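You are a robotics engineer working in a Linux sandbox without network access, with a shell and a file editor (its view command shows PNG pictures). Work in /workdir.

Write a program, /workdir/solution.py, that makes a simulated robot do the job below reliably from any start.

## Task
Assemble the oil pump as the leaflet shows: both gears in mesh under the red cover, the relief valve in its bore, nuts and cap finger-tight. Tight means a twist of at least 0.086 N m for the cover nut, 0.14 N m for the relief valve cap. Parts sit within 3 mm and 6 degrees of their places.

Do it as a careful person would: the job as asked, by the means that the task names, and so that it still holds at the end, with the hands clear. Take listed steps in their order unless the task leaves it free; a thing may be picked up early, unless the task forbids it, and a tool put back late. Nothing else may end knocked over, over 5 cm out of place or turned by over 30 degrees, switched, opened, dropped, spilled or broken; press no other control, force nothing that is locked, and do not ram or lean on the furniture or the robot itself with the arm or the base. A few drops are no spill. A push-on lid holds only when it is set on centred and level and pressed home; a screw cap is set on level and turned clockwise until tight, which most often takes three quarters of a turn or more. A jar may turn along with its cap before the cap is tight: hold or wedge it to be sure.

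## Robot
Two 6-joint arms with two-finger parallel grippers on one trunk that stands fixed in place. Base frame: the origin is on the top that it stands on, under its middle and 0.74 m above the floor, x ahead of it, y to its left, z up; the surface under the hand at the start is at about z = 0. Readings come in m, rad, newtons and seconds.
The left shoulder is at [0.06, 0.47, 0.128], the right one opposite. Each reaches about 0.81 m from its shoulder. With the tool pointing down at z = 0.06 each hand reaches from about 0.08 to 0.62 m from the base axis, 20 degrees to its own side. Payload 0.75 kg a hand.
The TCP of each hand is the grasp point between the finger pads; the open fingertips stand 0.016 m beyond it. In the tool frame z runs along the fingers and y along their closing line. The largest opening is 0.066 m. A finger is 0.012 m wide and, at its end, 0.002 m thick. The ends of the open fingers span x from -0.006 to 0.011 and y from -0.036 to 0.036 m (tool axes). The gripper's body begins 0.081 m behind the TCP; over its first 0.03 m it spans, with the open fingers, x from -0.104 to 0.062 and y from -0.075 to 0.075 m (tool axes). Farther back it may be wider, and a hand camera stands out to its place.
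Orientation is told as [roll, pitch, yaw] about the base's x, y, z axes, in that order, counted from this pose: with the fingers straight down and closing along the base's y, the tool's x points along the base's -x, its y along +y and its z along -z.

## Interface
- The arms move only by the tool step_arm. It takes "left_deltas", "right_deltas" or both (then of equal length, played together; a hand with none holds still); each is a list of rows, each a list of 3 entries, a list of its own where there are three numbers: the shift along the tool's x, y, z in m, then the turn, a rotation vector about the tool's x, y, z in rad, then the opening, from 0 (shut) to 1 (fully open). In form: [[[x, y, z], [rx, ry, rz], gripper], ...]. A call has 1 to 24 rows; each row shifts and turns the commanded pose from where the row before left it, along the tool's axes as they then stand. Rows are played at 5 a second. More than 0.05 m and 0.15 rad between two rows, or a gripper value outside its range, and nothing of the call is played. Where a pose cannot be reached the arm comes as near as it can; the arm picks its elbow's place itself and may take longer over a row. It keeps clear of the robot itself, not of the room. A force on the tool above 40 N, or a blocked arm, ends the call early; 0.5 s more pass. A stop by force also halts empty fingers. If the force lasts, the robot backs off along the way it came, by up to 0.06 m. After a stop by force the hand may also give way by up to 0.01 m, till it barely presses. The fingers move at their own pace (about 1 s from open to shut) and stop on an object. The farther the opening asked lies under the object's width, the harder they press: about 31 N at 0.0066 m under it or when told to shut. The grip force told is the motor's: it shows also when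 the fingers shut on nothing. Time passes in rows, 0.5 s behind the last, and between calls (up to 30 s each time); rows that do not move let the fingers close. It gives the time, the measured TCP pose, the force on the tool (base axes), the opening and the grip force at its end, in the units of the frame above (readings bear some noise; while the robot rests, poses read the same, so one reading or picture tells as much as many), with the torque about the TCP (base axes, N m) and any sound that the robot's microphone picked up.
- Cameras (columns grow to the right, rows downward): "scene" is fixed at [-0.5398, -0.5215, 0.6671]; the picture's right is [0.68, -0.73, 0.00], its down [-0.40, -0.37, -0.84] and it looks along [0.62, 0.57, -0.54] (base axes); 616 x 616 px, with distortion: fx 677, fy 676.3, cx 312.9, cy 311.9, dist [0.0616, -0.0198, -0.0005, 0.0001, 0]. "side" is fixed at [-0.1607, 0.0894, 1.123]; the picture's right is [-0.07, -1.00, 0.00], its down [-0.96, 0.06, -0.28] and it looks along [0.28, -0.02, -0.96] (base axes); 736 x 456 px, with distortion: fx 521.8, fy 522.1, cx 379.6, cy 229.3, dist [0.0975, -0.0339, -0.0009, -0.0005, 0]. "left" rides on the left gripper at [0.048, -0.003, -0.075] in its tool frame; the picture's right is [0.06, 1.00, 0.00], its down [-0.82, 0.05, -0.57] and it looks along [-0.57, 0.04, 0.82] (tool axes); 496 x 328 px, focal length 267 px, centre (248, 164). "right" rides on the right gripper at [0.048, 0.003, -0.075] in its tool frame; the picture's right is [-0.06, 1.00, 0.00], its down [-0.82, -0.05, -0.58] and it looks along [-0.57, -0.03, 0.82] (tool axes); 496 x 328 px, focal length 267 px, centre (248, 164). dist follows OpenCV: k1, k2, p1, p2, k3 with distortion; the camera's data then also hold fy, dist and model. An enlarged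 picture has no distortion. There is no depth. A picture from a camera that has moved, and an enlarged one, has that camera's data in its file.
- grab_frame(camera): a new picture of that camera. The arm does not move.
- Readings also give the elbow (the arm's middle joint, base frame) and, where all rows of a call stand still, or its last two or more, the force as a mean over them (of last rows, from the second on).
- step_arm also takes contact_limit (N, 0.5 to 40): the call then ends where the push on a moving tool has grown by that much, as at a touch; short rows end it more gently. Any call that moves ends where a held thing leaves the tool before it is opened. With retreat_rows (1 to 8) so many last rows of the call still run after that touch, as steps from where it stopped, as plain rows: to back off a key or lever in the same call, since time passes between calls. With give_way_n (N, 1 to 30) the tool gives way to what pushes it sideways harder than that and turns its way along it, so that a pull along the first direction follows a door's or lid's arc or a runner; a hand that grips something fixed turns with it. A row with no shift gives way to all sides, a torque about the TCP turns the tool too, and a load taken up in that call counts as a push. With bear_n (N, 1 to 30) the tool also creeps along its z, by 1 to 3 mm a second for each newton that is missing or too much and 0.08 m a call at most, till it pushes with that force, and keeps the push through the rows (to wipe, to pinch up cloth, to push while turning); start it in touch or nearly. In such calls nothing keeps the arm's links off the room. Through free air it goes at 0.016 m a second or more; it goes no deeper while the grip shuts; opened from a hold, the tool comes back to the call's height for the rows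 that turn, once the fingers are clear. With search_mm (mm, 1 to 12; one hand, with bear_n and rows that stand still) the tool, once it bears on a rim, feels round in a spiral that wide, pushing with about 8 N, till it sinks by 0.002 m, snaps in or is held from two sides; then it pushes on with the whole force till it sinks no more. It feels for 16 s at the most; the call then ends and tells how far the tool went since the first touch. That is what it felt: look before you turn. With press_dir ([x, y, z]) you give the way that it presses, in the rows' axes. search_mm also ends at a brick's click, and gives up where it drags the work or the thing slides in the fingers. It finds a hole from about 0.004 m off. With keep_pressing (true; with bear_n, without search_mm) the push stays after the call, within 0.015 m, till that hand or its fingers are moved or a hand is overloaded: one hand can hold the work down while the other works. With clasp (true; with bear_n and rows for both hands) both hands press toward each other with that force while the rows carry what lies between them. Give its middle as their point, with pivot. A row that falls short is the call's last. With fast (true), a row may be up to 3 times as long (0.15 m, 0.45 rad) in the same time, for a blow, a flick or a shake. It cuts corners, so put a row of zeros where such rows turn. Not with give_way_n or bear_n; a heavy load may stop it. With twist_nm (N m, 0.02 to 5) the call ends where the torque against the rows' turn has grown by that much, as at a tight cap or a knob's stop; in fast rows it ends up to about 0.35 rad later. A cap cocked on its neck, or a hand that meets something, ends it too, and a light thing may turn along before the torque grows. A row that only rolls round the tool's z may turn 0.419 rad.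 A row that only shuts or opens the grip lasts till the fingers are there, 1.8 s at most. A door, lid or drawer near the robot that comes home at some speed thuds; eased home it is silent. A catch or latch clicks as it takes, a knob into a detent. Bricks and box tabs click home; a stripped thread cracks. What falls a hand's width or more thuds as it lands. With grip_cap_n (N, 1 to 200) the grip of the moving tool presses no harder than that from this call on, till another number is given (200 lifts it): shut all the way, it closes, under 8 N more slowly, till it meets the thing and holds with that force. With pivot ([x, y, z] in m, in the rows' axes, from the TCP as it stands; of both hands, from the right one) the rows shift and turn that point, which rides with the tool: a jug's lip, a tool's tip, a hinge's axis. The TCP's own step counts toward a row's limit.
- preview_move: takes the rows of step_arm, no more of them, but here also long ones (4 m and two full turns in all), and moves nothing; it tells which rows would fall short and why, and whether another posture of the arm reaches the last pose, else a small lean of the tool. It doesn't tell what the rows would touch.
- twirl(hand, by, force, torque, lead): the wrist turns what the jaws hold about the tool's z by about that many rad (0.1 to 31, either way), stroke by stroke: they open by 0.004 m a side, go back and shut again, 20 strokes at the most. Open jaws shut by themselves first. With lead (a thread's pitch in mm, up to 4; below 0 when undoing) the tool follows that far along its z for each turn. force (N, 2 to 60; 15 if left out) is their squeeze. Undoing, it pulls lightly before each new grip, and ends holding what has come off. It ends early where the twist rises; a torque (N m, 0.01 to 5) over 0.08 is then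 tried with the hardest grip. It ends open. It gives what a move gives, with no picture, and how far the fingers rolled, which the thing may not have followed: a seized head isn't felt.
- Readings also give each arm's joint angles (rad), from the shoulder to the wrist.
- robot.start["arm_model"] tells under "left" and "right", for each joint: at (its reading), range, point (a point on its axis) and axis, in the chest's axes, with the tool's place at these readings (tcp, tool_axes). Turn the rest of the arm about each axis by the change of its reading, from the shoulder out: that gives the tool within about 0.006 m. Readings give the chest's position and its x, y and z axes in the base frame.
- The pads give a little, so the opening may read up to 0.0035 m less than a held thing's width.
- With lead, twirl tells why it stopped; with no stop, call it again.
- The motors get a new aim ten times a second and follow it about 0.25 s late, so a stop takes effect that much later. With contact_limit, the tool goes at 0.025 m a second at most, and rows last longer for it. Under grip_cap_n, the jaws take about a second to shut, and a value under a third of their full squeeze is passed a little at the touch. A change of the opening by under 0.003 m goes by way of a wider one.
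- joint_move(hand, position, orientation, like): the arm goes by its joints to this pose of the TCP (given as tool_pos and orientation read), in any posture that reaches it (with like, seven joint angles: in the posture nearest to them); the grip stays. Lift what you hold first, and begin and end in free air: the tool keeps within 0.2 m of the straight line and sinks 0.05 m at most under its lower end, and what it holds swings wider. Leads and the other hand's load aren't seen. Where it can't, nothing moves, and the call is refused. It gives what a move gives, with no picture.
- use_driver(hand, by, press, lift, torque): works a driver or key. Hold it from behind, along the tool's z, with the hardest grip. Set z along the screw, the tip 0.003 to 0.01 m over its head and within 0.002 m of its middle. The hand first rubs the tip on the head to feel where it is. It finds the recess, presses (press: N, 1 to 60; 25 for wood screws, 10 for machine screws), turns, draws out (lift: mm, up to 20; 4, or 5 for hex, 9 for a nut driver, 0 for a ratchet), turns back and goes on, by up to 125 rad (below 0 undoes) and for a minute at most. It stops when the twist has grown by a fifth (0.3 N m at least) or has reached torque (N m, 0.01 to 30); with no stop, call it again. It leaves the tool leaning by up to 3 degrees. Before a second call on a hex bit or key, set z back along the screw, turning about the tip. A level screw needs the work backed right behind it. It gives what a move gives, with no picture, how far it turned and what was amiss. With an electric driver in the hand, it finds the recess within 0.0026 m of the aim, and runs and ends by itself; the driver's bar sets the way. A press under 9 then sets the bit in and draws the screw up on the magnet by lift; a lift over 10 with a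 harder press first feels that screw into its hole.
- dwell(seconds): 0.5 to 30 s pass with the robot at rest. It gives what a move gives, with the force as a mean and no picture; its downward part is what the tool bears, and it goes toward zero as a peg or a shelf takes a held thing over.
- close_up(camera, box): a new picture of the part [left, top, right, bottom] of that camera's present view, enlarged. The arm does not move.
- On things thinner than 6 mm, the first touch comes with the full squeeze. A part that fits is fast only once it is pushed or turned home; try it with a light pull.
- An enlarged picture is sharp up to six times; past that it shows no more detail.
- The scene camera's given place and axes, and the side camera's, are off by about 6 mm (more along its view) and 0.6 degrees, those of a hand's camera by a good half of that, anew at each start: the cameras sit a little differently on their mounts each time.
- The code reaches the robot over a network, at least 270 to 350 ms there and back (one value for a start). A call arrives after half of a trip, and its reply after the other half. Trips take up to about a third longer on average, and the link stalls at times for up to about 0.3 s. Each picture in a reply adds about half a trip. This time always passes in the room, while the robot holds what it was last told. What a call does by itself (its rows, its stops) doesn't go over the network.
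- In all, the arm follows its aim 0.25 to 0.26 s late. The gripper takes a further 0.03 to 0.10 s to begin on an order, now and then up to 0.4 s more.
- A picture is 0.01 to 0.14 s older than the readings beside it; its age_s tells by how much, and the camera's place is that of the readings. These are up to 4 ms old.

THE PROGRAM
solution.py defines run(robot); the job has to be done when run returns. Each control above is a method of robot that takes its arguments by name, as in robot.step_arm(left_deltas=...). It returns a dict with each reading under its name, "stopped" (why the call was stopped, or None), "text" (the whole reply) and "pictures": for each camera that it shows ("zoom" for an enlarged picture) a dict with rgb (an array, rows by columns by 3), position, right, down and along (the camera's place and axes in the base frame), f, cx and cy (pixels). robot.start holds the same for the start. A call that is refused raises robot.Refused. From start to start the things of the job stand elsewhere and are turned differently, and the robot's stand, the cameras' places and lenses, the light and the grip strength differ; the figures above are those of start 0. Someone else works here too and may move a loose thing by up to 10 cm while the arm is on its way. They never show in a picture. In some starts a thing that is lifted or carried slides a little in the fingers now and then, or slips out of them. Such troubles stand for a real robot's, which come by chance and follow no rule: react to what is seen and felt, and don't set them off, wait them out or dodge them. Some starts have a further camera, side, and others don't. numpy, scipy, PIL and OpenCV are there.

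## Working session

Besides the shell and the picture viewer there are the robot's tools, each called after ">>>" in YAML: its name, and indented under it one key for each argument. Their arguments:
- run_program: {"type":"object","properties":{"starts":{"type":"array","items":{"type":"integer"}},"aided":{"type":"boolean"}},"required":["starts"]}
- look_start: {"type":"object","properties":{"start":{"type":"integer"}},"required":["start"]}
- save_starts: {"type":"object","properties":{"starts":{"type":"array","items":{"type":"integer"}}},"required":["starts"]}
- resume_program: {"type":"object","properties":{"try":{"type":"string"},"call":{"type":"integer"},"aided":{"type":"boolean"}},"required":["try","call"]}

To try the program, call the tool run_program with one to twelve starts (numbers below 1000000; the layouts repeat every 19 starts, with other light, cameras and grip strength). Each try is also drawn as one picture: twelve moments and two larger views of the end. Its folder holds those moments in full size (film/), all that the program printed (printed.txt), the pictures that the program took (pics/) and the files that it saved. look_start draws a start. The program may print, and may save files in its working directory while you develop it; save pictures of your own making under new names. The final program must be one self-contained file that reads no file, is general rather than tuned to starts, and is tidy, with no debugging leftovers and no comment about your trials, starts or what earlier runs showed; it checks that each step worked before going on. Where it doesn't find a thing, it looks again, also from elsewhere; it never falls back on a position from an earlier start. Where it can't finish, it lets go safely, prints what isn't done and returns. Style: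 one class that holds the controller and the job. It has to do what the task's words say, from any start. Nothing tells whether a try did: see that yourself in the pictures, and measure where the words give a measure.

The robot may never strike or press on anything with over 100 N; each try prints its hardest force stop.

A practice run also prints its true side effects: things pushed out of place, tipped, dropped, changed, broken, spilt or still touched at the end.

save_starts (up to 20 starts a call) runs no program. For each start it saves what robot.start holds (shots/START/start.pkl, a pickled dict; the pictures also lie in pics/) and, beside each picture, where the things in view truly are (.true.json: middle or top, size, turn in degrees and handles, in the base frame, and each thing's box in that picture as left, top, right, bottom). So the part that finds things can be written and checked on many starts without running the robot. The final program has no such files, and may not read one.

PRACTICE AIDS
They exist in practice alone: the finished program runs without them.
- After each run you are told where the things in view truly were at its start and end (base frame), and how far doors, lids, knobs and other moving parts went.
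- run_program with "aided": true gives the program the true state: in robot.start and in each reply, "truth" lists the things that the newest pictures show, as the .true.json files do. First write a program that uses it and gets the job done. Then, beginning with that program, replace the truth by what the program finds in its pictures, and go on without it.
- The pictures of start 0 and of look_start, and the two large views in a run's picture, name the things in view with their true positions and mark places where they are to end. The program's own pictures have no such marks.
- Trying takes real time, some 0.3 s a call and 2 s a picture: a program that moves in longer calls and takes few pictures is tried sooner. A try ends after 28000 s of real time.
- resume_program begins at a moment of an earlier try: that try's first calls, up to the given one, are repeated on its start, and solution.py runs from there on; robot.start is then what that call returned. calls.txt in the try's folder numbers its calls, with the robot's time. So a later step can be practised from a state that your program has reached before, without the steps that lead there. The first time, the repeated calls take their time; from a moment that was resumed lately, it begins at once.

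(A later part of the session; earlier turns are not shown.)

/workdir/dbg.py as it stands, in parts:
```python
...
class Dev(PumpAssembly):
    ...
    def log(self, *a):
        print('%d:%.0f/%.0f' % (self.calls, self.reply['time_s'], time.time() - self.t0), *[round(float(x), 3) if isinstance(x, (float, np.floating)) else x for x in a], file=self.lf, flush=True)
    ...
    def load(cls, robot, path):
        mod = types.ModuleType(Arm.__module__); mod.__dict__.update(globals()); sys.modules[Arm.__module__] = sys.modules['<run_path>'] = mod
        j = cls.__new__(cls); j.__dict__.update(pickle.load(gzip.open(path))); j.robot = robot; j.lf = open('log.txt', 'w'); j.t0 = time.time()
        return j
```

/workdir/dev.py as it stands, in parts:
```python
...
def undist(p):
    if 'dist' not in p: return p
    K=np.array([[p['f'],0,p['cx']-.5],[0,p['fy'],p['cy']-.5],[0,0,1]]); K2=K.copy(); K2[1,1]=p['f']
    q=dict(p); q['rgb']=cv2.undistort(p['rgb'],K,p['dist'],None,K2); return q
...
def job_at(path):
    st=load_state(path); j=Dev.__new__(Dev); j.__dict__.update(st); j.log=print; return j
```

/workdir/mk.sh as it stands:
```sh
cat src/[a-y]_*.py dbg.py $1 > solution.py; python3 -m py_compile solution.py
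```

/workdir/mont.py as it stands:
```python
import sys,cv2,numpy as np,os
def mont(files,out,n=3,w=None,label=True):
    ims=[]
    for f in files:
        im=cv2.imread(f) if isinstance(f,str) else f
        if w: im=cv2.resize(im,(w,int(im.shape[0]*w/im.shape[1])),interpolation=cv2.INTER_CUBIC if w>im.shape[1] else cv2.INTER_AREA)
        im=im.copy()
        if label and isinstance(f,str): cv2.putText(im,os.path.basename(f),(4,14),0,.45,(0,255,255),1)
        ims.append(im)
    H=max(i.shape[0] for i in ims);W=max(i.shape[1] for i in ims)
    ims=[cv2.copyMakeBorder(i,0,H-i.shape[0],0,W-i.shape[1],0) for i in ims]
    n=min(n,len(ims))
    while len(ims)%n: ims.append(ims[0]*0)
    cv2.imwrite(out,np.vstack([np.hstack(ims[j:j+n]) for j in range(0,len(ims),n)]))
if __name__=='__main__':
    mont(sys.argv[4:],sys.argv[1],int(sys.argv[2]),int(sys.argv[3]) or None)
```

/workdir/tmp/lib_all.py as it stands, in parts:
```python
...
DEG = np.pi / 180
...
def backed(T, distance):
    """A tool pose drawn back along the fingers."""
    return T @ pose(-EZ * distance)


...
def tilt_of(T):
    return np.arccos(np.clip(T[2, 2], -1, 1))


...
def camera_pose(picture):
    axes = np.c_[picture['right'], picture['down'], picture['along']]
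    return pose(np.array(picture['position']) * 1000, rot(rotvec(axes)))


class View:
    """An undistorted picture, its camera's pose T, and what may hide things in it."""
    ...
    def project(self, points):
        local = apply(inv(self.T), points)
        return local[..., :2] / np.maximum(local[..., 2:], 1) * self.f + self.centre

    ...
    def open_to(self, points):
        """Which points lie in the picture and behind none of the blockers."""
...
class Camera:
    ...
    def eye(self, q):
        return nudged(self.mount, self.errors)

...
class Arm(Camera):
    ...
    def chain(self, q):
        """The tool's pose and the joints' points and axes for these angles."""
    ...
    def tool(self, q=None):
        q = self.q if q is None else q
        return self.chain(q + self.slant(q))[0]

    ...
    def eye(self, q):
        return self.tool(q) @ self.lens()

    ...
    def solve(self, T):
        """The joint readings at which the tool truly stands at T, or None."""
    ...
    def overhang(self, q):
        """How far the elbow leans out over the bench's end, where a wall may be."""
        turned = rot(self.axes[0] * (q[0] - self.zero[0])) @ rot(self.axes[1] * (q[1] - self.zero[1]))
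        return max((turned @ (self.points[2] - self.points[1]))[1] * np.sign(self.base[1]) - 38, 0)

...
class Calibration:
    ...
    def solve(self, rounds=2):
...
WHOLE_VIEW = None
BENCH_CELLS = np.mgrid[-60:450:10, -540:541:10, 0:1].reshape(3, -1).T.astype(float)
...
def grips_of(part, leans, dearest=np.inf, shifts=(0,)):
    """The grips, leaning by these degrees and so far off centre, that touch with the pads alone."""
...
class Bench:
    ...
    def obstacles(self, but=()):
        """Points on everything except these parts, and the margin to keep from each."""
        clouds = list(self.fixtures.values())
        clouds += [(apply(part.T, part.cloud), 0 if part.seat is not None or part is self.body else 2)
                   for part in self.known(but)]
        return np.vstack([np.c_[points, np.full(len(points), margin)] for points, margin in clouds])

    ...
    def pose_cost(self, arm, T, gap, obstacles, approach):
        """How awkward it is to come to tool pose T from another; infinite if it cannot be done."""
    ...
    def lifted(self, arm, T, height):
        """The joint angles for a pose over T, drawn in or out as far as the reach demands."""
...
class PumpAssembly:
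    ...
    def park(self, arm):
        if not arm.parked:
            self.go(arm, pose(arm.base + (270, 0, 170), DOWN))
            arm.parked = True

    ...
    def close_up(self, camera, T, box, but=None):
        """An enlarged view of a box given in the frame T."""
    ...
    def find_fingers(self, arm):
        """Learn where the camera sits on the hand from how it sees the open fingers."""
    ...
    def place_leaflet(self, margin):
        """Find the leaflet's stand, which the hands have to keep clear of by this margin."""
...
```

```bash
cd /workdir && cat > seg.sh <<'E'
# seg.sh RUN_DIR from to
awk -F: -v a=$2 -v b=$3 '$1>=a && $1<=b' runs/$1/log.txt | grep -v "${4:-TRUE \(drive\|idler\|cover\)\|settle\|#[0-9]* onbody}" | sed 's/  */ /g' | cut -c1-140 | awk '/inch/{printf "%s(%s) ", $3,$5; next}{print}' | cut -c1-700 | head -${5:-70}
E
sh seg.sh 024_start12 305 450
```

```text
307:540/663 gap 12.9 force 32.9
308:540/664 TRUE nut [ 100. -125. 0.] 54.0 0
308:540/664 hold change [ 0.26 -0.69 0.4 -0.5 0.29 -0.65] gap 12.9
308:540/664 #91 held_nut share 0.821 251 T [ 97.13 -127.15 -0.03] yaw 53.8 tilt 0.6 lm None
310:542/666 TRUE nut [ 99. -126. 23.] 53.0 0
310:542/666 hold change [-0.16 -0.06 0.14 0.29 -1.02 0.43] gap 12.9
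310:542/666 #92 held_nut share 0.839 249 T [ 96.93 -128.11 23.22] yaw 53.2 tilt 0.6 lm None
311:547/671 travel right 4 [145.32 -14.28 123.44] [ 2.11 0.06 2.33 0.25 0.13 -0.18]
312:547/672 TRUE nut [144. -13. 101.] -32.0 1
312:547/672 hold change [ 0.24 -0.03 -0.5 0.05 0.51 0.41] gap 12.9
312:547/672 #93 held_nut share 0.787 249 T [142.74 -15.36 102.12] yaw -32.8 tilt 0.6 lm None
313:547/673 TRUE nut [144. -13. 101.] -32.0 1
313:547/673 #94 look_body share 0.819 281 T [192.31 -5. -0.03] yaw 13.3 tilt 0.0 lm 14
315:550/676 TRUE nut [145. -15. 79.] -31.0 0
315:550/676 hold change [ 0.07 0.19 -0.39 0.13 -0.03 0.02] gap 12.9
315:550/676 #95 held_nut share 0.754 244 T [143.37 -16.19 81.34] yaw -31.9 tilt 0.1 lm None
316:550/677 #96 look_body share 0.817 219 T [192.45 -4.53 0.16] yaw 12.9 tilt 0.0 lm 14
318:555/681 lower [ 0.21 -0.46 -15.71 -0.21 -0. -0.14] [-0.4, 0.4, 4.8]
319:556/684 lower [-0.48 1.18 -9.89 0.27 -0.06 0.14] [-2.4, -6.3, -0.4]
320:558/687 lower [-0.3 1.13 -9.79 0.29 -0.03 0.24] [-0.6, -5.7, 8.6]
320:558/687 SHORT nut 8.791
324:563/691 TRUE nut [146. -15. 70.] -32.0 0
324:563/692 #97 look_body share 0.796 667 T [192.88 -4.98 0.39] yaw 13.1 tilt 0.0 lm 14
325:563/693 on body [-0.27 -0.55 1.6 0.02 0.51 -0.19] 0.91
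325:563/693 SWEEP 26.964 right 300.0
327:573/698 travel right 4 [145.16 -16.16 113.54] [ 1.02 0.75 4.27 0.45 0.17 -0.15]
328:573/699 #99 look_body share 0.855 83 T [192.1 -4.11 0.01] yaw 13.8 tilt 0.0 lm 14
329:573/700 on body [ 0.29 -0.14 0.7 -0.14 -0.32 0.25] 0.78
332:580/704 regrip 12.9 [-0.77 0.17 -1.19 -0.07 -0.02 0.26]
334:585/713 swift 4.962 to turn 32.737 twist 0.03 None [0.54 1.1 0.16] [1.0, 4.8, 9.2]
338:591/719 TRUE body [192.98 -4.11 0. ] 15.0 0
338:591/719 TRUE nut [241. 8. 62.] -62.0 0
338:591/719 TRUE nut [146. -17. 69.] 45.0 0
338:591/720 on body [-1.07 -2.3 0.41 -0.01 -0.82 -0.36] 0.788
341:597/723 regrip 12.9 [-0.06 0.25 0.55 -0.11 0.18 0.35]
343:602/733 swift 5.23 to turn 27.507 twist 0.02 None [0.03 0.82 1.79] [2.1, 4.3, 12.9]
347:608/739 TRUE body [192.98 -5.11 0. ] 15.0 0
347:608/739 TRUE nut [240. 8. 62.] -62.0 0
347:608/739 TRUE nut [146. -18. 68.] 106.0 0
347:608/739 on body [-0.6 -0.76 0.53 -0.06 -0.17 1.08] 0.837
350:614/742 regrip 12.9 [-0.15 -0.27 -0.35 -0.21 -0.01 -0.05]
352:619/751 swift 5.255 to turn 22.253 twist 0.06 None [-0.15 0.45 1.46] [2.2, 5.3, 8.6]
356:625/757 TRUE nut [240. 7. 62.] -61.0 0
356:625/757 TRUE nut [145. -18. 67.] 166.0 0
356:625/758 on body [-0.44 -0.16 0.48 0.49 -0.07 0.33] 0.858
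357:627/759 regrip 12.9 [-0.59 0.12 -0.58 -0.21 0.21 0.42]
359:632/768 swift 5.242 to turn 17.011 twist 0.06 None [-0.25 0.57 0.87] [1.8, 9.1, 12.2]
363:638/774 TRUE body [192.17 -6.05 0. ] 16.0 0
363:638/774 TRUE nut [145. -19. 65.] -135.0 0
363:638/775 on body [ 0.01 -0.7 0.47 0.11 -0.09 -0.45] 0.807
364:641/776 regrip 12.9 [ 0.15 0.42 -0.86 0.08 0.16 0.46]
366:646/785 swift 5.228 to turn 11.783 twist 0.06 None [0.17 3.13 1.87] [-0.5, 0.8, 9.7]
370:652/791 TRUE body [191.36 -7. 0. ] 17.0 0
370:652/791 TRUE nut [239. 7. 62.] -60.0 0
370:652/791 TRUE nut [145. -21. 64.] -72.0 0
370:652/792 on body [-1.43 -2. 0.31 0.24 -0.19 2.57] 0.831
375:660/798 regrip 16.3 [-0.3 0.67 1.8 0.33 0. 0.12]
375:660/798 SETBACK the fingers did not close well on the nut
378:666/804 SWEEP 30.53 right 240.0
379:670/805 travel right 4 [142.81 -22.49 108.21] [-0.96 0.08 1.06 -0.08 -0.21 -0.17]
380:670/806 TRUE nut [145. -21. 64.] -65.0 0
380:670/807 #106 look_body share 0.803 513 T [190.59 -8.55 0.52] yaw 15.8 tilt 0.0 lm 15
381:670/808 on body [ 0.38 -0.42 0.59 0.21 -0.28 5.99] 0.933
385:680/814 regrip 12.9 [0.34 0.11 0.37 0. 0.13 0.14]
387:684/822 swift 3.326 to turn 8.457 twist 0.04 None [0.69 0.85 1.55] [0.1, 1.2, 11.6]
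391:690/828 TRUE body [191.36 -8. 0. ] 17.0 0
391:690/828 TRUE nut [145. -22. 64.] 106.0 0
391:690/829 on body [-0.35 -0.18 0.42 0.85 0.24 0.74] 0.845
392:692/831 regrip 12.9 [ 0.26 0.17 0.34 -0.14 -0.02 0.33]
394:697/843 swift 4.202 to turn 4.255 twist 0.02 None [0.4 0.5 2.58] [-0.4, -2.5, 8.9]
```

```bash
cd /workdir && sh seg.sh 024_start12 395 475 | tail -22; python3 - <<'E'
import json
print([t for t in json.load(open('/workdir/shots/0/pics/000_side.true.json'))['things'] if 'nut' in t['name']][0])
E
```

```text
458:792/1003 #115 held_plunger share 0.847 177 T [258.03 129.66 1.33] yaw 0.7 tilt 0.3 lm None
460:794/1006 TRUE plunger [257. 132. 25.] -104.0 1
460:794/1006 hold change [ 0.13 -0.06 -0.66 0.07 -0.24 0.38] gap 5.3
460:794/1006 #116 held_plunger share 0.793 179 T [257.2 129.94 26.57] yaw 0.5 tilt 0.1 lm None
461:797/1008 travel left 4 [177.35 34.4 127.46] [-0.97 0.52 0.91 0.14 0.09 -0.13]
462:797/1009 TRUE plunger [178. 38. 82.] -118.0 0
462:797/1009 hold change [ 0.27 0.07 -0.7 -0.16 0.02 -0.17] gap 5.3
462:797/1009 #117 held_plunger share 0.824 176 T [177.09 37.87 84.78] yaw -13.3 tilt 0.2 lm None
463:797/1010 #118 look_body share 0.877 495 T [190.27 -9.93 -0.01] yaw 15.9 tilt 0.0 lm 16
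465:800/1012 TRUE plunger [178. 38. 60.] -118.0 1
465:800/1015 hold change [ 0.05 -0.02 -0.1 0.03 0.04 0.36] gap 5.3
465:800/1015 #119 held_plunger share 0.735 181 T [176.87 37.43 62.17] yaw -14.3 tilt 0.1 lm None
466:800/1017 TRUE plunger [178. 38. 59.] -118.0 1
466:800/1017 #120 look_body share 0.853 441 T [190.82 -10.62 0.25] yaw 16.2 tilt 0.0 lm 16
467:805/1019 lower [ 0. 0.11 -26.07 -0.2 0.1 0.04] [-1.5, 3.4, 6.8]
468:807/1022 lower [ 0.27 -0.3 -20.13 -0.06 0.06 -0.13] [-0.2, 0.1, 3.5]
469:808/1026 lower [ 0.3 -0.46 -14.69 -0.14 0.03 -0.17] [-0.8, 2.2, 3.9]
470:810/1028 lower [ 0.2 -0.59 -9.67 -0. 0.07 -0.2 ] [-0.9, -0.1, 4.3]
471:811/1030 lower [ 0.18 -0.69 -5.01 -0.2 0. -0.21] [0.1, 1.0, 4.5]
472:813/1032 lower [ 0.19 -0.39 -3.03 -0.06 0.06 -0.18] [-0.4, 3.0, 9.9]
473:814/1035 lower [-0.03 0.1 -2.88 0.13 0.12 0.22] [-0.1, -0.7, 14.7]
473:814/1035 SHORT plunger 1.883
{'name': 'cover nut', 'centre': [0.16, -0.221, 0.006], 'size': [0.019, 0.019, 0.011], 'yaw': 169.0, 'tilt': 0, 'foot_top_z': [0.0, 0.011], 'box': [502, 218, 510, 227]}
```

```bash
cd /workdir && sh seg.sh 024_start1 45 70 "settle"; grep "TRUE body" runs/024_start1/log.txt | tail -n +2 | awk 'NR%3==0' | cut -c1-80; sh seg.sh 024_start14 105 111
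```

```text
45:91/152 LEAFLET side 0.962 [428.73 -5.56 0.47] -95.966
45:91/152 STATE surveyed cpu 31.361
45:91/152 left [ 0.87 -0.36 -4.18 -0.19 0.14 0.15] [-1.62 -0.47 0.22 2.14 1.89 0.44 0. 0.05 0.02 0.01 0.04 0. ] [ 0.74 -0.59 0.74 0.05 -2.33
45:91/152 right [-0.75 -0.82 2.74 0.12 -0.11 0.12] [ 1.03 0.07 0.52 -0.89 -2.55 -1.55 0. 0.01 0.03 0.01 0.01 0. ] [-0.3 2.88 -1.24 -0.81 0.2
45:91/175 DRAG right [ 46.99 -258.36 0. ] 454.079
46:101/179 travel right 4 [ 90.34 -282.49 141.23] [-0.3 1.84 1.89 0.67 -0.06 0.16]
47:101/182 #30 look_body share 0.839 996 T [ 48.88 -292.02 0. ] yaw -168.0 tilt 0.0 lm 6
49:104/184 #31 look_body share 0.857 1032 T [ 48.51 -291.94 0.13] yaw -168.0 tilt 0.0 lm 6
52:110/189 gap 58.0 force 33.3
52:110/189 drag [-1.47 33.41 -0.13 -0. -0. -0.42] [-0.9, 1.1, -0.3] [-0. -0.01 -0.01 0. 0. -0. ]
53:112/191 drag [-1.64 32.03 -0.22 -0.01 -0.09 -0.59] [-1.2, -10.3, 2.5] [ 0.01 0.01 -0.02 0. -0. 0.01]
54:113/193 drag [-0.82 26.32 -0.32 -0.02 -0.14 -0.94] [-1.2, -9.4, 2.1] [ 0.01 0.01 -0.02 0. -0.01 0.02]
55:115/194 drag [ 0.09 18.93 -0.36 0.19 -0.02 -0.78] [-0.4, -9.9, 4.0] [ 0. 0. -0.01 0. -0.01 0.01]
56:116/196 drag [ 0.01 13.29 -0.43 0.19 -0.09 -0.67] [-1.5, -9.6, 2.8] [ 0. 0. -0.01 0. -0.01 0.01]
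57:118/197 drag [-0.28 6.99 -0.25 0.09 -0.18 -0.3 ] [-0.6, -8.4, 1.0] [ 0. 0. -0.01 0. -0.01 0.01]
58:119/198 drag [ 0.67 1.27 -0.37 -0.01 0.17 0.18] [-0.3, -11.6, 7.0] [-0. 0.01 -0.01 0. -0.01 0. ]
62:124/201 TRUE body [ 40.81 -255.71 0. ] -169.0 0
62:124/203 #32 look_body share 0.859 1015 T [ 46.55 -258.7 0.26] yaw -168.5 tilt 0.0 lm 11
62:124/207 PLAN drive inf None None True
62:124/211 PLAN drive 14.382 left 0.0 False
63:132/215 travel right 4 [ 330. -470. 170.] [ 0.1 -0.86 0.53 -0.26 -0.35 -0.14]
64:138/218 travel left 4 [125.33 174.56 129.9 ] [-0.82 3.29 -4.04 0.67 0.1 -0.2 ]
65:138/222 #33 look_drive share 0.699 529 T [123.14 177.08 0.04] yaw 61.1 tilt 0.0 lm 8
67:141/227 #34 look_drive share 0.66 629 T [122.12 176.93 -0.03] yaw 61.2 tilt 0.0 lm 8
69:145/230 gap 12.2 force 32.9
70:145/232 hold change [-0.04 0.5 0.27 -0.12 -0.28 -0.61] gap 12.2
70:145/232 #35 held_drive share 0.689 498 T [122.59 177.11 -0.29] yaw 61.8 tilt 0.3 lm None
249:477/567     TRUE body [  40.61 -256.75    0.  ] -168.0 0
274:526/622     TRUE body [  40.02 -260.89    0.  ] -165.0 0
335:616/789     TRUE body [  39.45 -264.06    0.  ] -162.0 0
408:727/935     TRUE body [  39.64 -266.      0.  ] -163.0 0
429:768/986     TRUE body [  39.83 -268.95    0.  ] -164.0 0
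457:818/1066     TRUE body [  40.41 -271.79    0.  ] -167.0 0
106:201/328 #46 look_body share 0.801 1073 T [ 134.53 -111.6 -0.45] yaw -71.0 tilt 0.0 lm 6
107:201/331 on body [-0.05 -0.28 0.75 0.3 0.1 0.11] 0.7
107:201/331 STATE DONE idler cpu 54.299
107:201/331 left [-0.8 1.76 1.62 0.07 -0.17 -0.28] [ 0.93 0.95 -0.31 -3.44 -0.12 0.21 0. -0.06 -0.02 -0.02 0.01 0. ] [ 1.39 -2.12 -2.84 -0.7
107:201/331 right [-0.61 2.38 4.2 0.26 0.08 0.07] [-0.79 -0.32 0.78 2.15 -0.42 0.02 0. 0.03 -0.16 -0.04 0.06 0. ] [-0.73 5.54 -2.11 0.25 0.5
107:201/335 PLAN cover 118.8 left 27.5 True
108:210/339 travel right 4 [ 330. -470. 170.] [ 1.55 0.69 1.24 0.02 -0.05 0.09]
109:214/341 SETBACK the left arm was stopped: stopped in row 19 (left hand): the arm was blocked; the commanded pose is now the measured one
109:214/341 PLAN cover 129.788 left 27.5 True
111:217/343 SETBACK the left arm was stopped: stopped in row 4 (left hand): the arm was blocked (upper arm on something outside); the comman
111:217/344 PLAN cover 133.8 left 27.5 True
```

```bash
cd /workdir && cat > t19.py <<'E'
from dev import *
j=job_at('runs/024_start14/state_135.pkl.gz'); a=j.arms[0]; print(a.q,a.overhang(a.q),a.chain(a.q)[1][2], j.reply['left_elbow'], a.tool()[:3,3])
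j=job_at('runs/024_start14/state_107.pkl.gz'); a=j.arms[0]
part,seat,e=j.steps[2]; ob=j.bench.obstacles([part]); out=[]
for g in grips_of(part,range(-60,61,12)):
    T=part.T@g.G; c=j.bench.pose_cost(a,T,g.wide,ob,backed(T,35))
    if c<np.inf: out.append((round(c+g.cost),g.cost,g.width,round(180-tilt_of(T)/DEG),round(a.overhang(a.solve(T))),round(a.overhang(a.solve(backed(T,35)))), round(a.overhang(j.bench.lifted(a,backed(T,55),10)))))
for o in sorted(out)[:14]: print(o)
import re
for d in sorted(glob.glob('runs/024_*')):
    j=job_at(max(glob.glob(d+'/state_*'),key=lambda f:int(re.findall(r'_(\d+)\.pkl',f)[0])))
    print(d,[round(max(a.overhang(m[4]) for m in j.moves if m[0]==a.name)) for a in j.arms])
E
python3 t19.py; python3 mont.py tmp/m.png 3 620 shots/14/pics/000_side.png shots/14/pics/000_scene.png runs/024_start14/film/$(ls runs/024_start14/film | tail -1) shots/15/pics/000_side.png shots/15/pics/000_scene.png shots/8/pics/000_side.png
```

```text
[ 2.   -0.41  2.54 -0.23  1.04 -0.58] 21.52330227318616 [ 86.99 529.52 426.85] [0.0869, 0.53, 0.4271] [ 22.18 276.9   74.17]
(11, 0.0, np.float64(56.5), 0, 0, 0, 20)
(17, 0.0, np.float64(56.5), 0, 0, 2, 23)
(32, 25.0, np.float64(22.000000000000004), 0, 0, 0, 16)
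(32, 25.0, np.float64(22.000000000000004), 0, 0, 0, 16)
(32, 25.0, np.float64(22.000000000000004), 0, 0, 0, 16)
(32, 25.0, np.float64(22.000000000000004), 0, 0, 0, 16)
(33, 25.0, np.float64(22.000000000000004), 0, 0, 0, 16)
(33, 25.0, np.float64(22.000000000000004), 0, 0, 0, 16)
(33, 25.0, np.float64(22.000000000000004), 0, 0, 0, 17)
(33, 25.0, np.float64(22.000000000000004), 0, 0, 0, 17)
(33, 25.0, np.float64(22.000000000000004), 0, 0, 0, 17)
(33, 25.0, np.float64(22.000000000000004), 0, 0, 0, 18)
(33, 25.0, np.float64(22.000000000000004), 0, 0, 0, 18)
(33, 25.0, np.float64(22.000000000000004), 0, 0, 0, 19)
runs/024_start1 [0, 50]
runs/024_start10 [0, 20]
runs/024_start11 [0, 16]
runs/024_start12 [0, 0]
runs/024_start13 [0, 19]
runs/024_start14 [0, 0]
runs/024_start15 [0, 0]
runs/024_start3 [0, 10]
runs/024_start4 [5, 69]
runs/024_start7 [0, 0]
runs/024_start8 [12, 0]
runs/024_start9 [0, 0]
```

View /workdir/tmp/m.png

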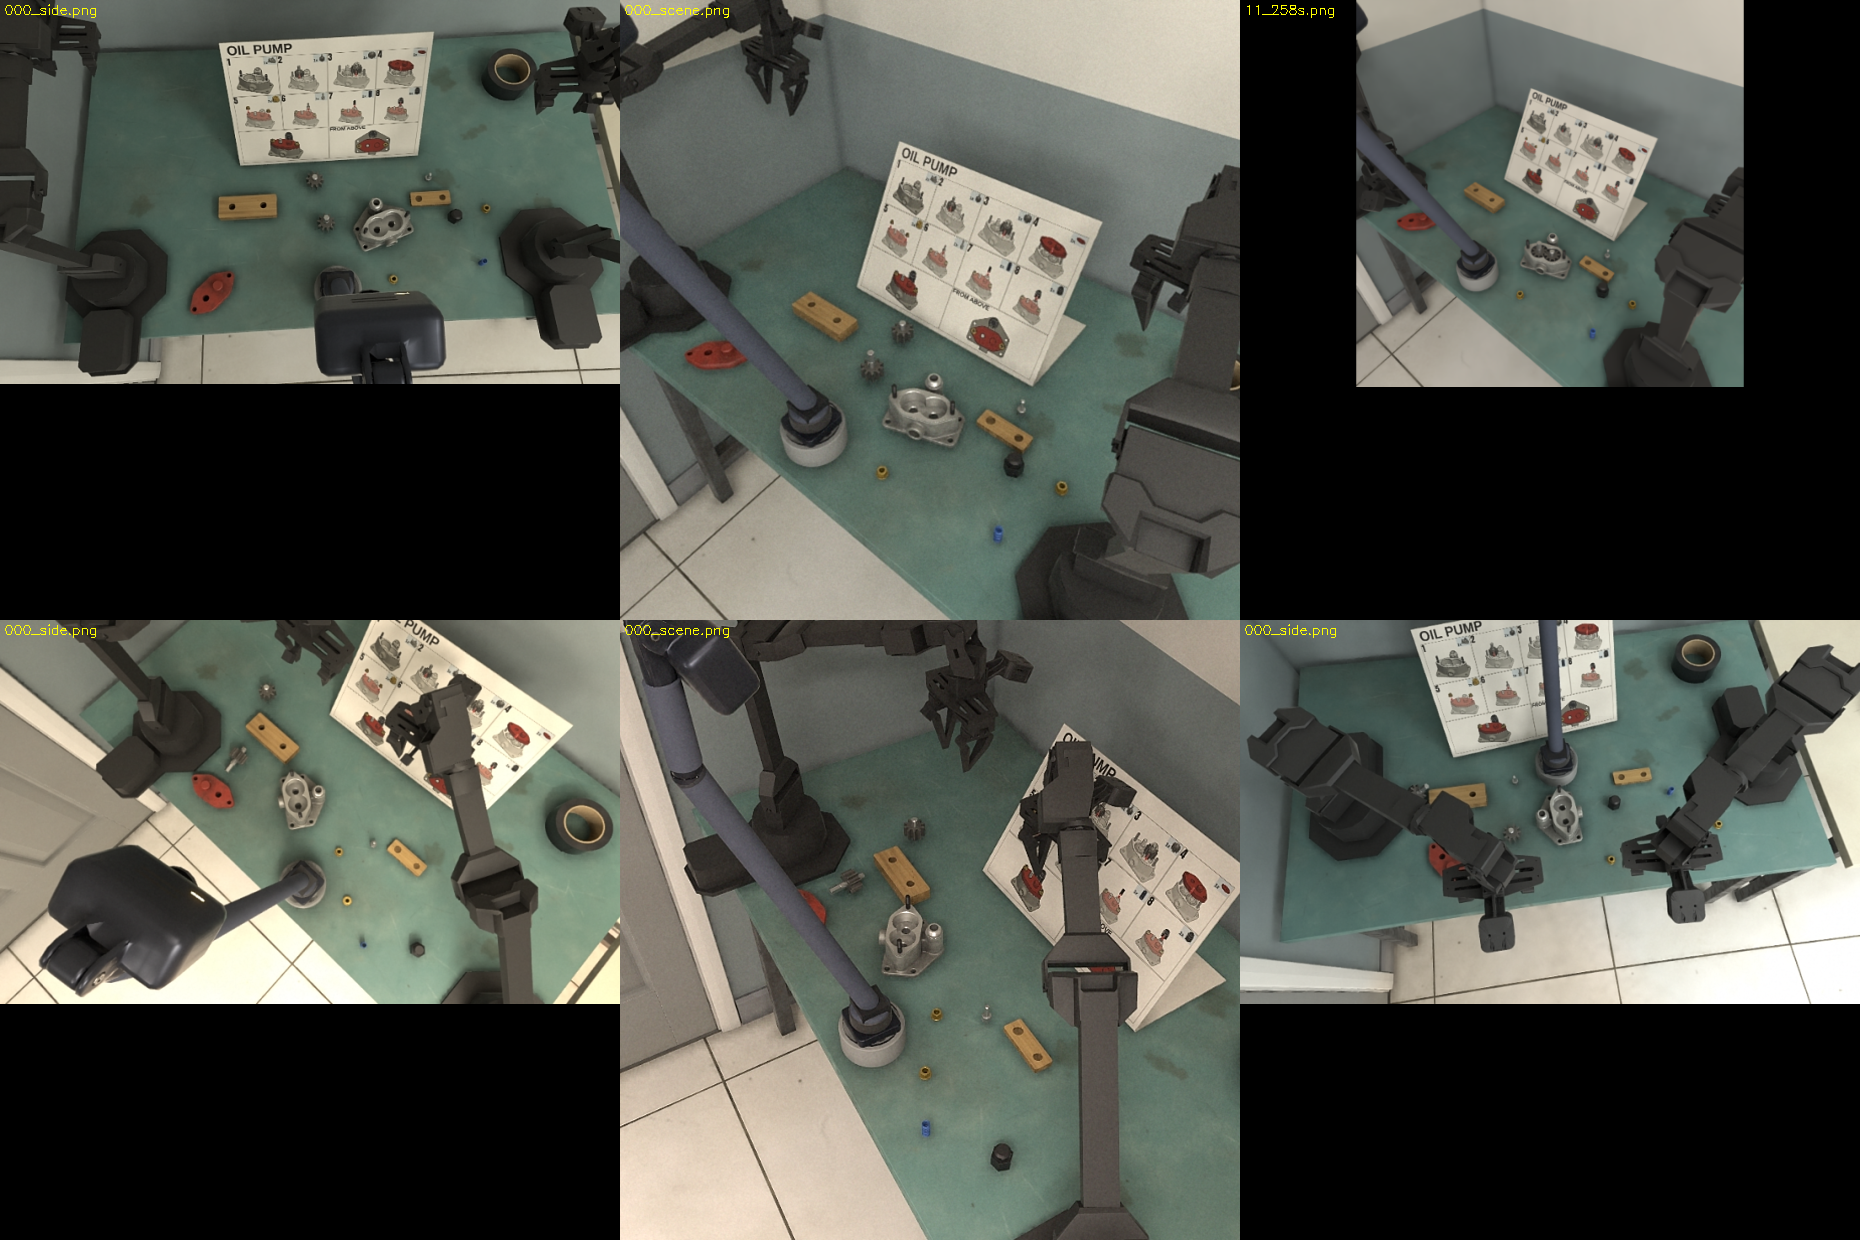

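```bash
cd /workdir && cat > t19.py <<'E'
from dev import *
F=[]
for s in sorted(map(int,os.listdir('shots'))):
    st=pickle.load(open(f'shots/{s}/start.pkl','rb')); o=[]
    for side in (1,-1):
        P=np.mgrid[0:500:20,590:660:10,0:1].reshape(3,-1).T*(1,side,1.)
        for c in ('side','scene','left' if side>0 else 'right'):
            p=undist(st['pictures'][c]); v=View(p,camera_pose(p)); ok=v.open_to(P)
            u,w=v.project(P[ok]).astype(int).T; B=BENCH_CELLS[v.open_to(BENCH_CELLS)&(BENCH_CELLS[:,1]*side>300)]; ub,wb=v.project(B).astype(int).T
            o.append('%s %.2f/%.2f'%(c[:2],np.median(v.rgb[w,u,0]/(v.rgb[w,u,2]+1.)),np.median(v.rgb[w,u,0])/np.median(v.rgb[wb,ub,1])) if ok.sum()>10 and len(B) else c[:2]+'    --    ')
    print('%6d %2d'%(s,s%19),np.array(st['pictures']['scene']['position']),*o)
E
python3 t19.py; python3 mont.py tmp/m.png 6 300 shots/{0,3,8,16,14,1001,31337,65,7}/pics/000_{left,right}.png
```

```text
     0  0 [-0.54 -0.52  0.67] si 0.94/0.95 sc 0.88/0.96 le 0.97/0.98 si 0.90/0.91 sc    --     ri 1.23/1.63
     1  1 [-0.4  -0.76  0.39] si 0.88/0.76 sc 0.98/0.85 le 0.93/0.76 si 1.18/1.96 sc    --     ri 1.20/1.56
     2  2 [-0.55 -0.85  0.93] si 0.97/1.97 sc 0.99/1.03 le    --     si 1.07/0.67 sc 0.88/1.13 ri    --    
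     3  3 [0.08 0.58 0.93] si 0.90/1.30 sc    --     le    --     si 1.19/1.88 sc 1.22/1.95 ri 1.19/1.57
     4  4 [-0.45 -0.51  0.65] si 0.87/0.88 sc 0.92/0.99 le    --     si 1.21/1.92 sc    --     ri 1.00/1.34
     5  5 [-0.24 -0.67  0.64] si 1.25/0.76 sc 0.94/0.79 le    --     si 1.34/0.69 sc    --     ri    --    
     6  6 [-0.36 -0.89  1.11] si 1.09/1.19 sc 0.95/0.99 le 0.87/0.96 si 0.99/0.98 sc 0.86/0.90 ri 1.12/0.88
     7  7 [-0.21 -0.37  0.87] si 0.82/1.12 sc 0.91/0.82 le    --     si 1.15/2.08 sc    --     ri    --    
     8  8 [-0.14  0.47  0.83] si 1.12/2.04 sc    --     le    --     si 0.92/0.87 sc 1.08/0.86 ri    --    
     9  9 [-0.33 -0.57  0.78] si 0.92/0.81 sc 0.90/0.76 le 0.92/0.73 si 1.25/2.00 sc    --     ri 1.24/1.76
    10 10 [-0.2  -0.67  0.84] si 1.00/0.77 sc 1.02/0.82 le    --     si    --     sc 1.26/1.20 ri 1.18/1.53
    11 11 [-0.39 -0.43  0.82] si 1.20/0.54 sc 1.18/1.26 le 1.07/1.11 si 0.94/0.92 sc 1.05/1.11 ri 0.98/0.95
    12 12 [-0.19 -0.39  0.89] si    --     sc 0.90/0.86 le    --     si 1.17/2.46 sc    --     ri    --    
    13 13 [-0.19 -0.47  0.95] si 0.93/0.47 sc 0.93/1.11 le 0.94/1.04 si 0.77/0.85 sc 0.83/1.52 ri 0.86/0.87
    14 14 [-0.33 -0.51  0.82] si 1.00/1.04 sc 0.97/1.07 le 0.98/1.08 si 1.03/0.88 sc 0.87/1.28 ri 0.88/0.83
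    15 15 [-0.27 -0.68  1.07] si 1.01/0.92 sc 0.96/0.82 le 0.90/0.74 si 1.22/1.69 sc    --     ri    --    
    16 16 [-0.26  0.46  0.65] si 1.11/2.00 sc    --     le    --     si 0.94/1.18 sc 0.89/1.01 ri    --    
    17 17 [-0.41 -0.39  0.91] si 0.98/0.90 sc 0.94/1.01 le 0.99/1.06 si 0.92/0.94 sc    --     ri 1.23/0.93
    18 18 [-0.24 -0.53  0.76] si 0.97/1.19 sc 0.87/0.82 le    --     si 1.33/2.18 sc    --     ri    --    
    19  0 [-0.8  -0.87  0.43] si 1.04/1.03 sc 1.12/0.72 le 1.01/0.94 si    --     sc    --     ri 1.17/0.70
    40  2 [-0.37 -0.47  0.85] si 0.99/1.79 sc 1.03/1.04 le    --     si 0.98/1.06 sc 0.87/1.20 ri 0.87/0.80
    65  8 [0.4  0.72 0.63] si 1.21/1.87 sc    --     le    --     si 0.98/0.98 sc 1.15/0.94 ri    --    
   818  1 [-0.37 -0.57  0.81] si 0.98/0.82 sc 1.00/0.84 le 1.05/0.84 si 1.31/1.98 sc    --     ri 1.23/1.76
  1001 13 [-0.39 -0.46  0.83] si 1.15/1.08 sc 0.94/1.04 le 0.97/1.08 si 1.03/0.96 sc 0.84/1.12 ri 0.86/0.87
  1502  1 [-0.34 -0.65  0.74] si 0.94/1.37 sc 0.88/0.78 le    --     si 1.28/2.05 sc    --     ri 1.12/1.67
  2003  8 [0.5  0.65 0.68] si 1.17/2.66 sc    --     le    --     si 0.90/1.10 sc 1.15/1.83 ri    --    
  4242  5 [-0.39 -0.61  0.6 ] si 0.89/1.39 sc 0.78/0.74 le    --     si 1.21/1.51 sc    --     ri    --    
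  7777  6 [-0.58 -0.83  1.04] si 0.96/1.06 sc 1.01/1.08 le 0.96/0.80 si 0.90/1.00 sc 0.93/1.09 ri 1.20/0.98
 12345 14 [-0.5  -0.59  1.1 ] si 1.06/1.21 sc 0.97/1.18 le 0.93/1.09 si 0.99/0.97 sc    --     ri 0.90/0.89
 31337  6 [-0.19 -0.73  0.83] si 0.98/1.06 sc 0.97/1.05 le 1.01/1.00 si 0.91/0.93 sc    --     ri 1.09/0.80
 54321  0 [-0.37 -0.54  0.82] si 0.84/1.04 sc 0.92/0.92 le    --     si    --     sc    --     ri 1.10/1.20
 99999  2 [-0.44 -0.54  0.74] si 1.02/1.78 sc 0.94/1.02 le    --     si 0.92/0.97 sc    --     ri 0.98/0.79
100000  3 [-0.32  0.55  0.81] si 0.91/0.96 sc 0.96/0.92 le    --     si 1.13/2.61 sc 1.15/1.93 ri 1.12/1.76
250001 18 [-0.14 -0.44  0.88] si 0.85/0.86 sc 0.90/0.89 le    --     si    --     sc    --     ri    --    
333333 16 [0.77 0.84 0.79] si 1.17/2.47 sc    --     le    --     si 0.95/0.81 sc 1.04/1.05 ri    --    
500000 15 [-0.16 -0.34  0.89] si    --     sc 0.97/1.11 le 1.01/0.80 si    --     sc    --     ri    --    
654321 18 [-0.15 -0.6   0.73] si 0.95/0.96 sc 0.83/0.75 le    --     si 1.29/2.41 sc    --     ri    --    
777777 12 [-0.17 -0.58  0.71] si 0.85/1.10 sc 0.91/0.82 le    --     si 1.12/0.65 sc    --     ri    --    
900001  9 [-0.29 -0.63  0.73] si 0.93/1.31 sc 0.93/0.82 le    --     si 1.38/2.11 sc    --     ri 1.24/1.88
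999999 10 [-0.42 -0.58  1.22] si 0.85/0.85 sc 0.97/0.68 le    --     si    --     sc 1.22/2.15 ri 1.22/1.89
```

View /workdir/tmp/m.png

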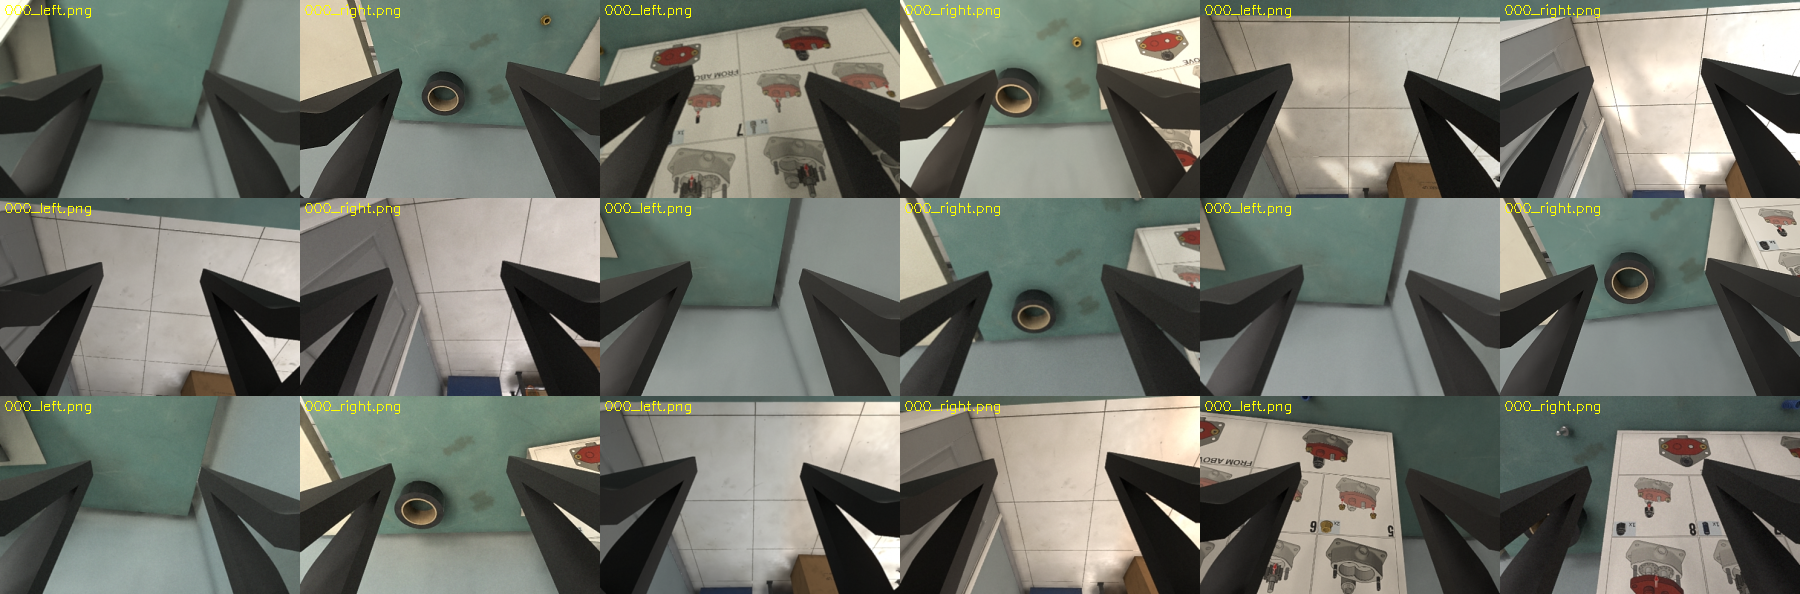

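```bash
cd /workdir && cat > exp11.py <<'E'
def run(robot):
    j=Dev(robot); out=[]
    j.place_leaflet(25)
    for a in j.arms: j.find_fingers(a); j.park(a)
    for a in j.arms:
        v=j.close_up(a,np.eye(4),WHOLE_VIEW); out.append((v.rgb,v.f,v.centre,v.T,a.tool()))
    pickle.dump(out,open('parked.pkl','wb'))
E
sh mk.sh exp11.py
```

```text
(no output)
```

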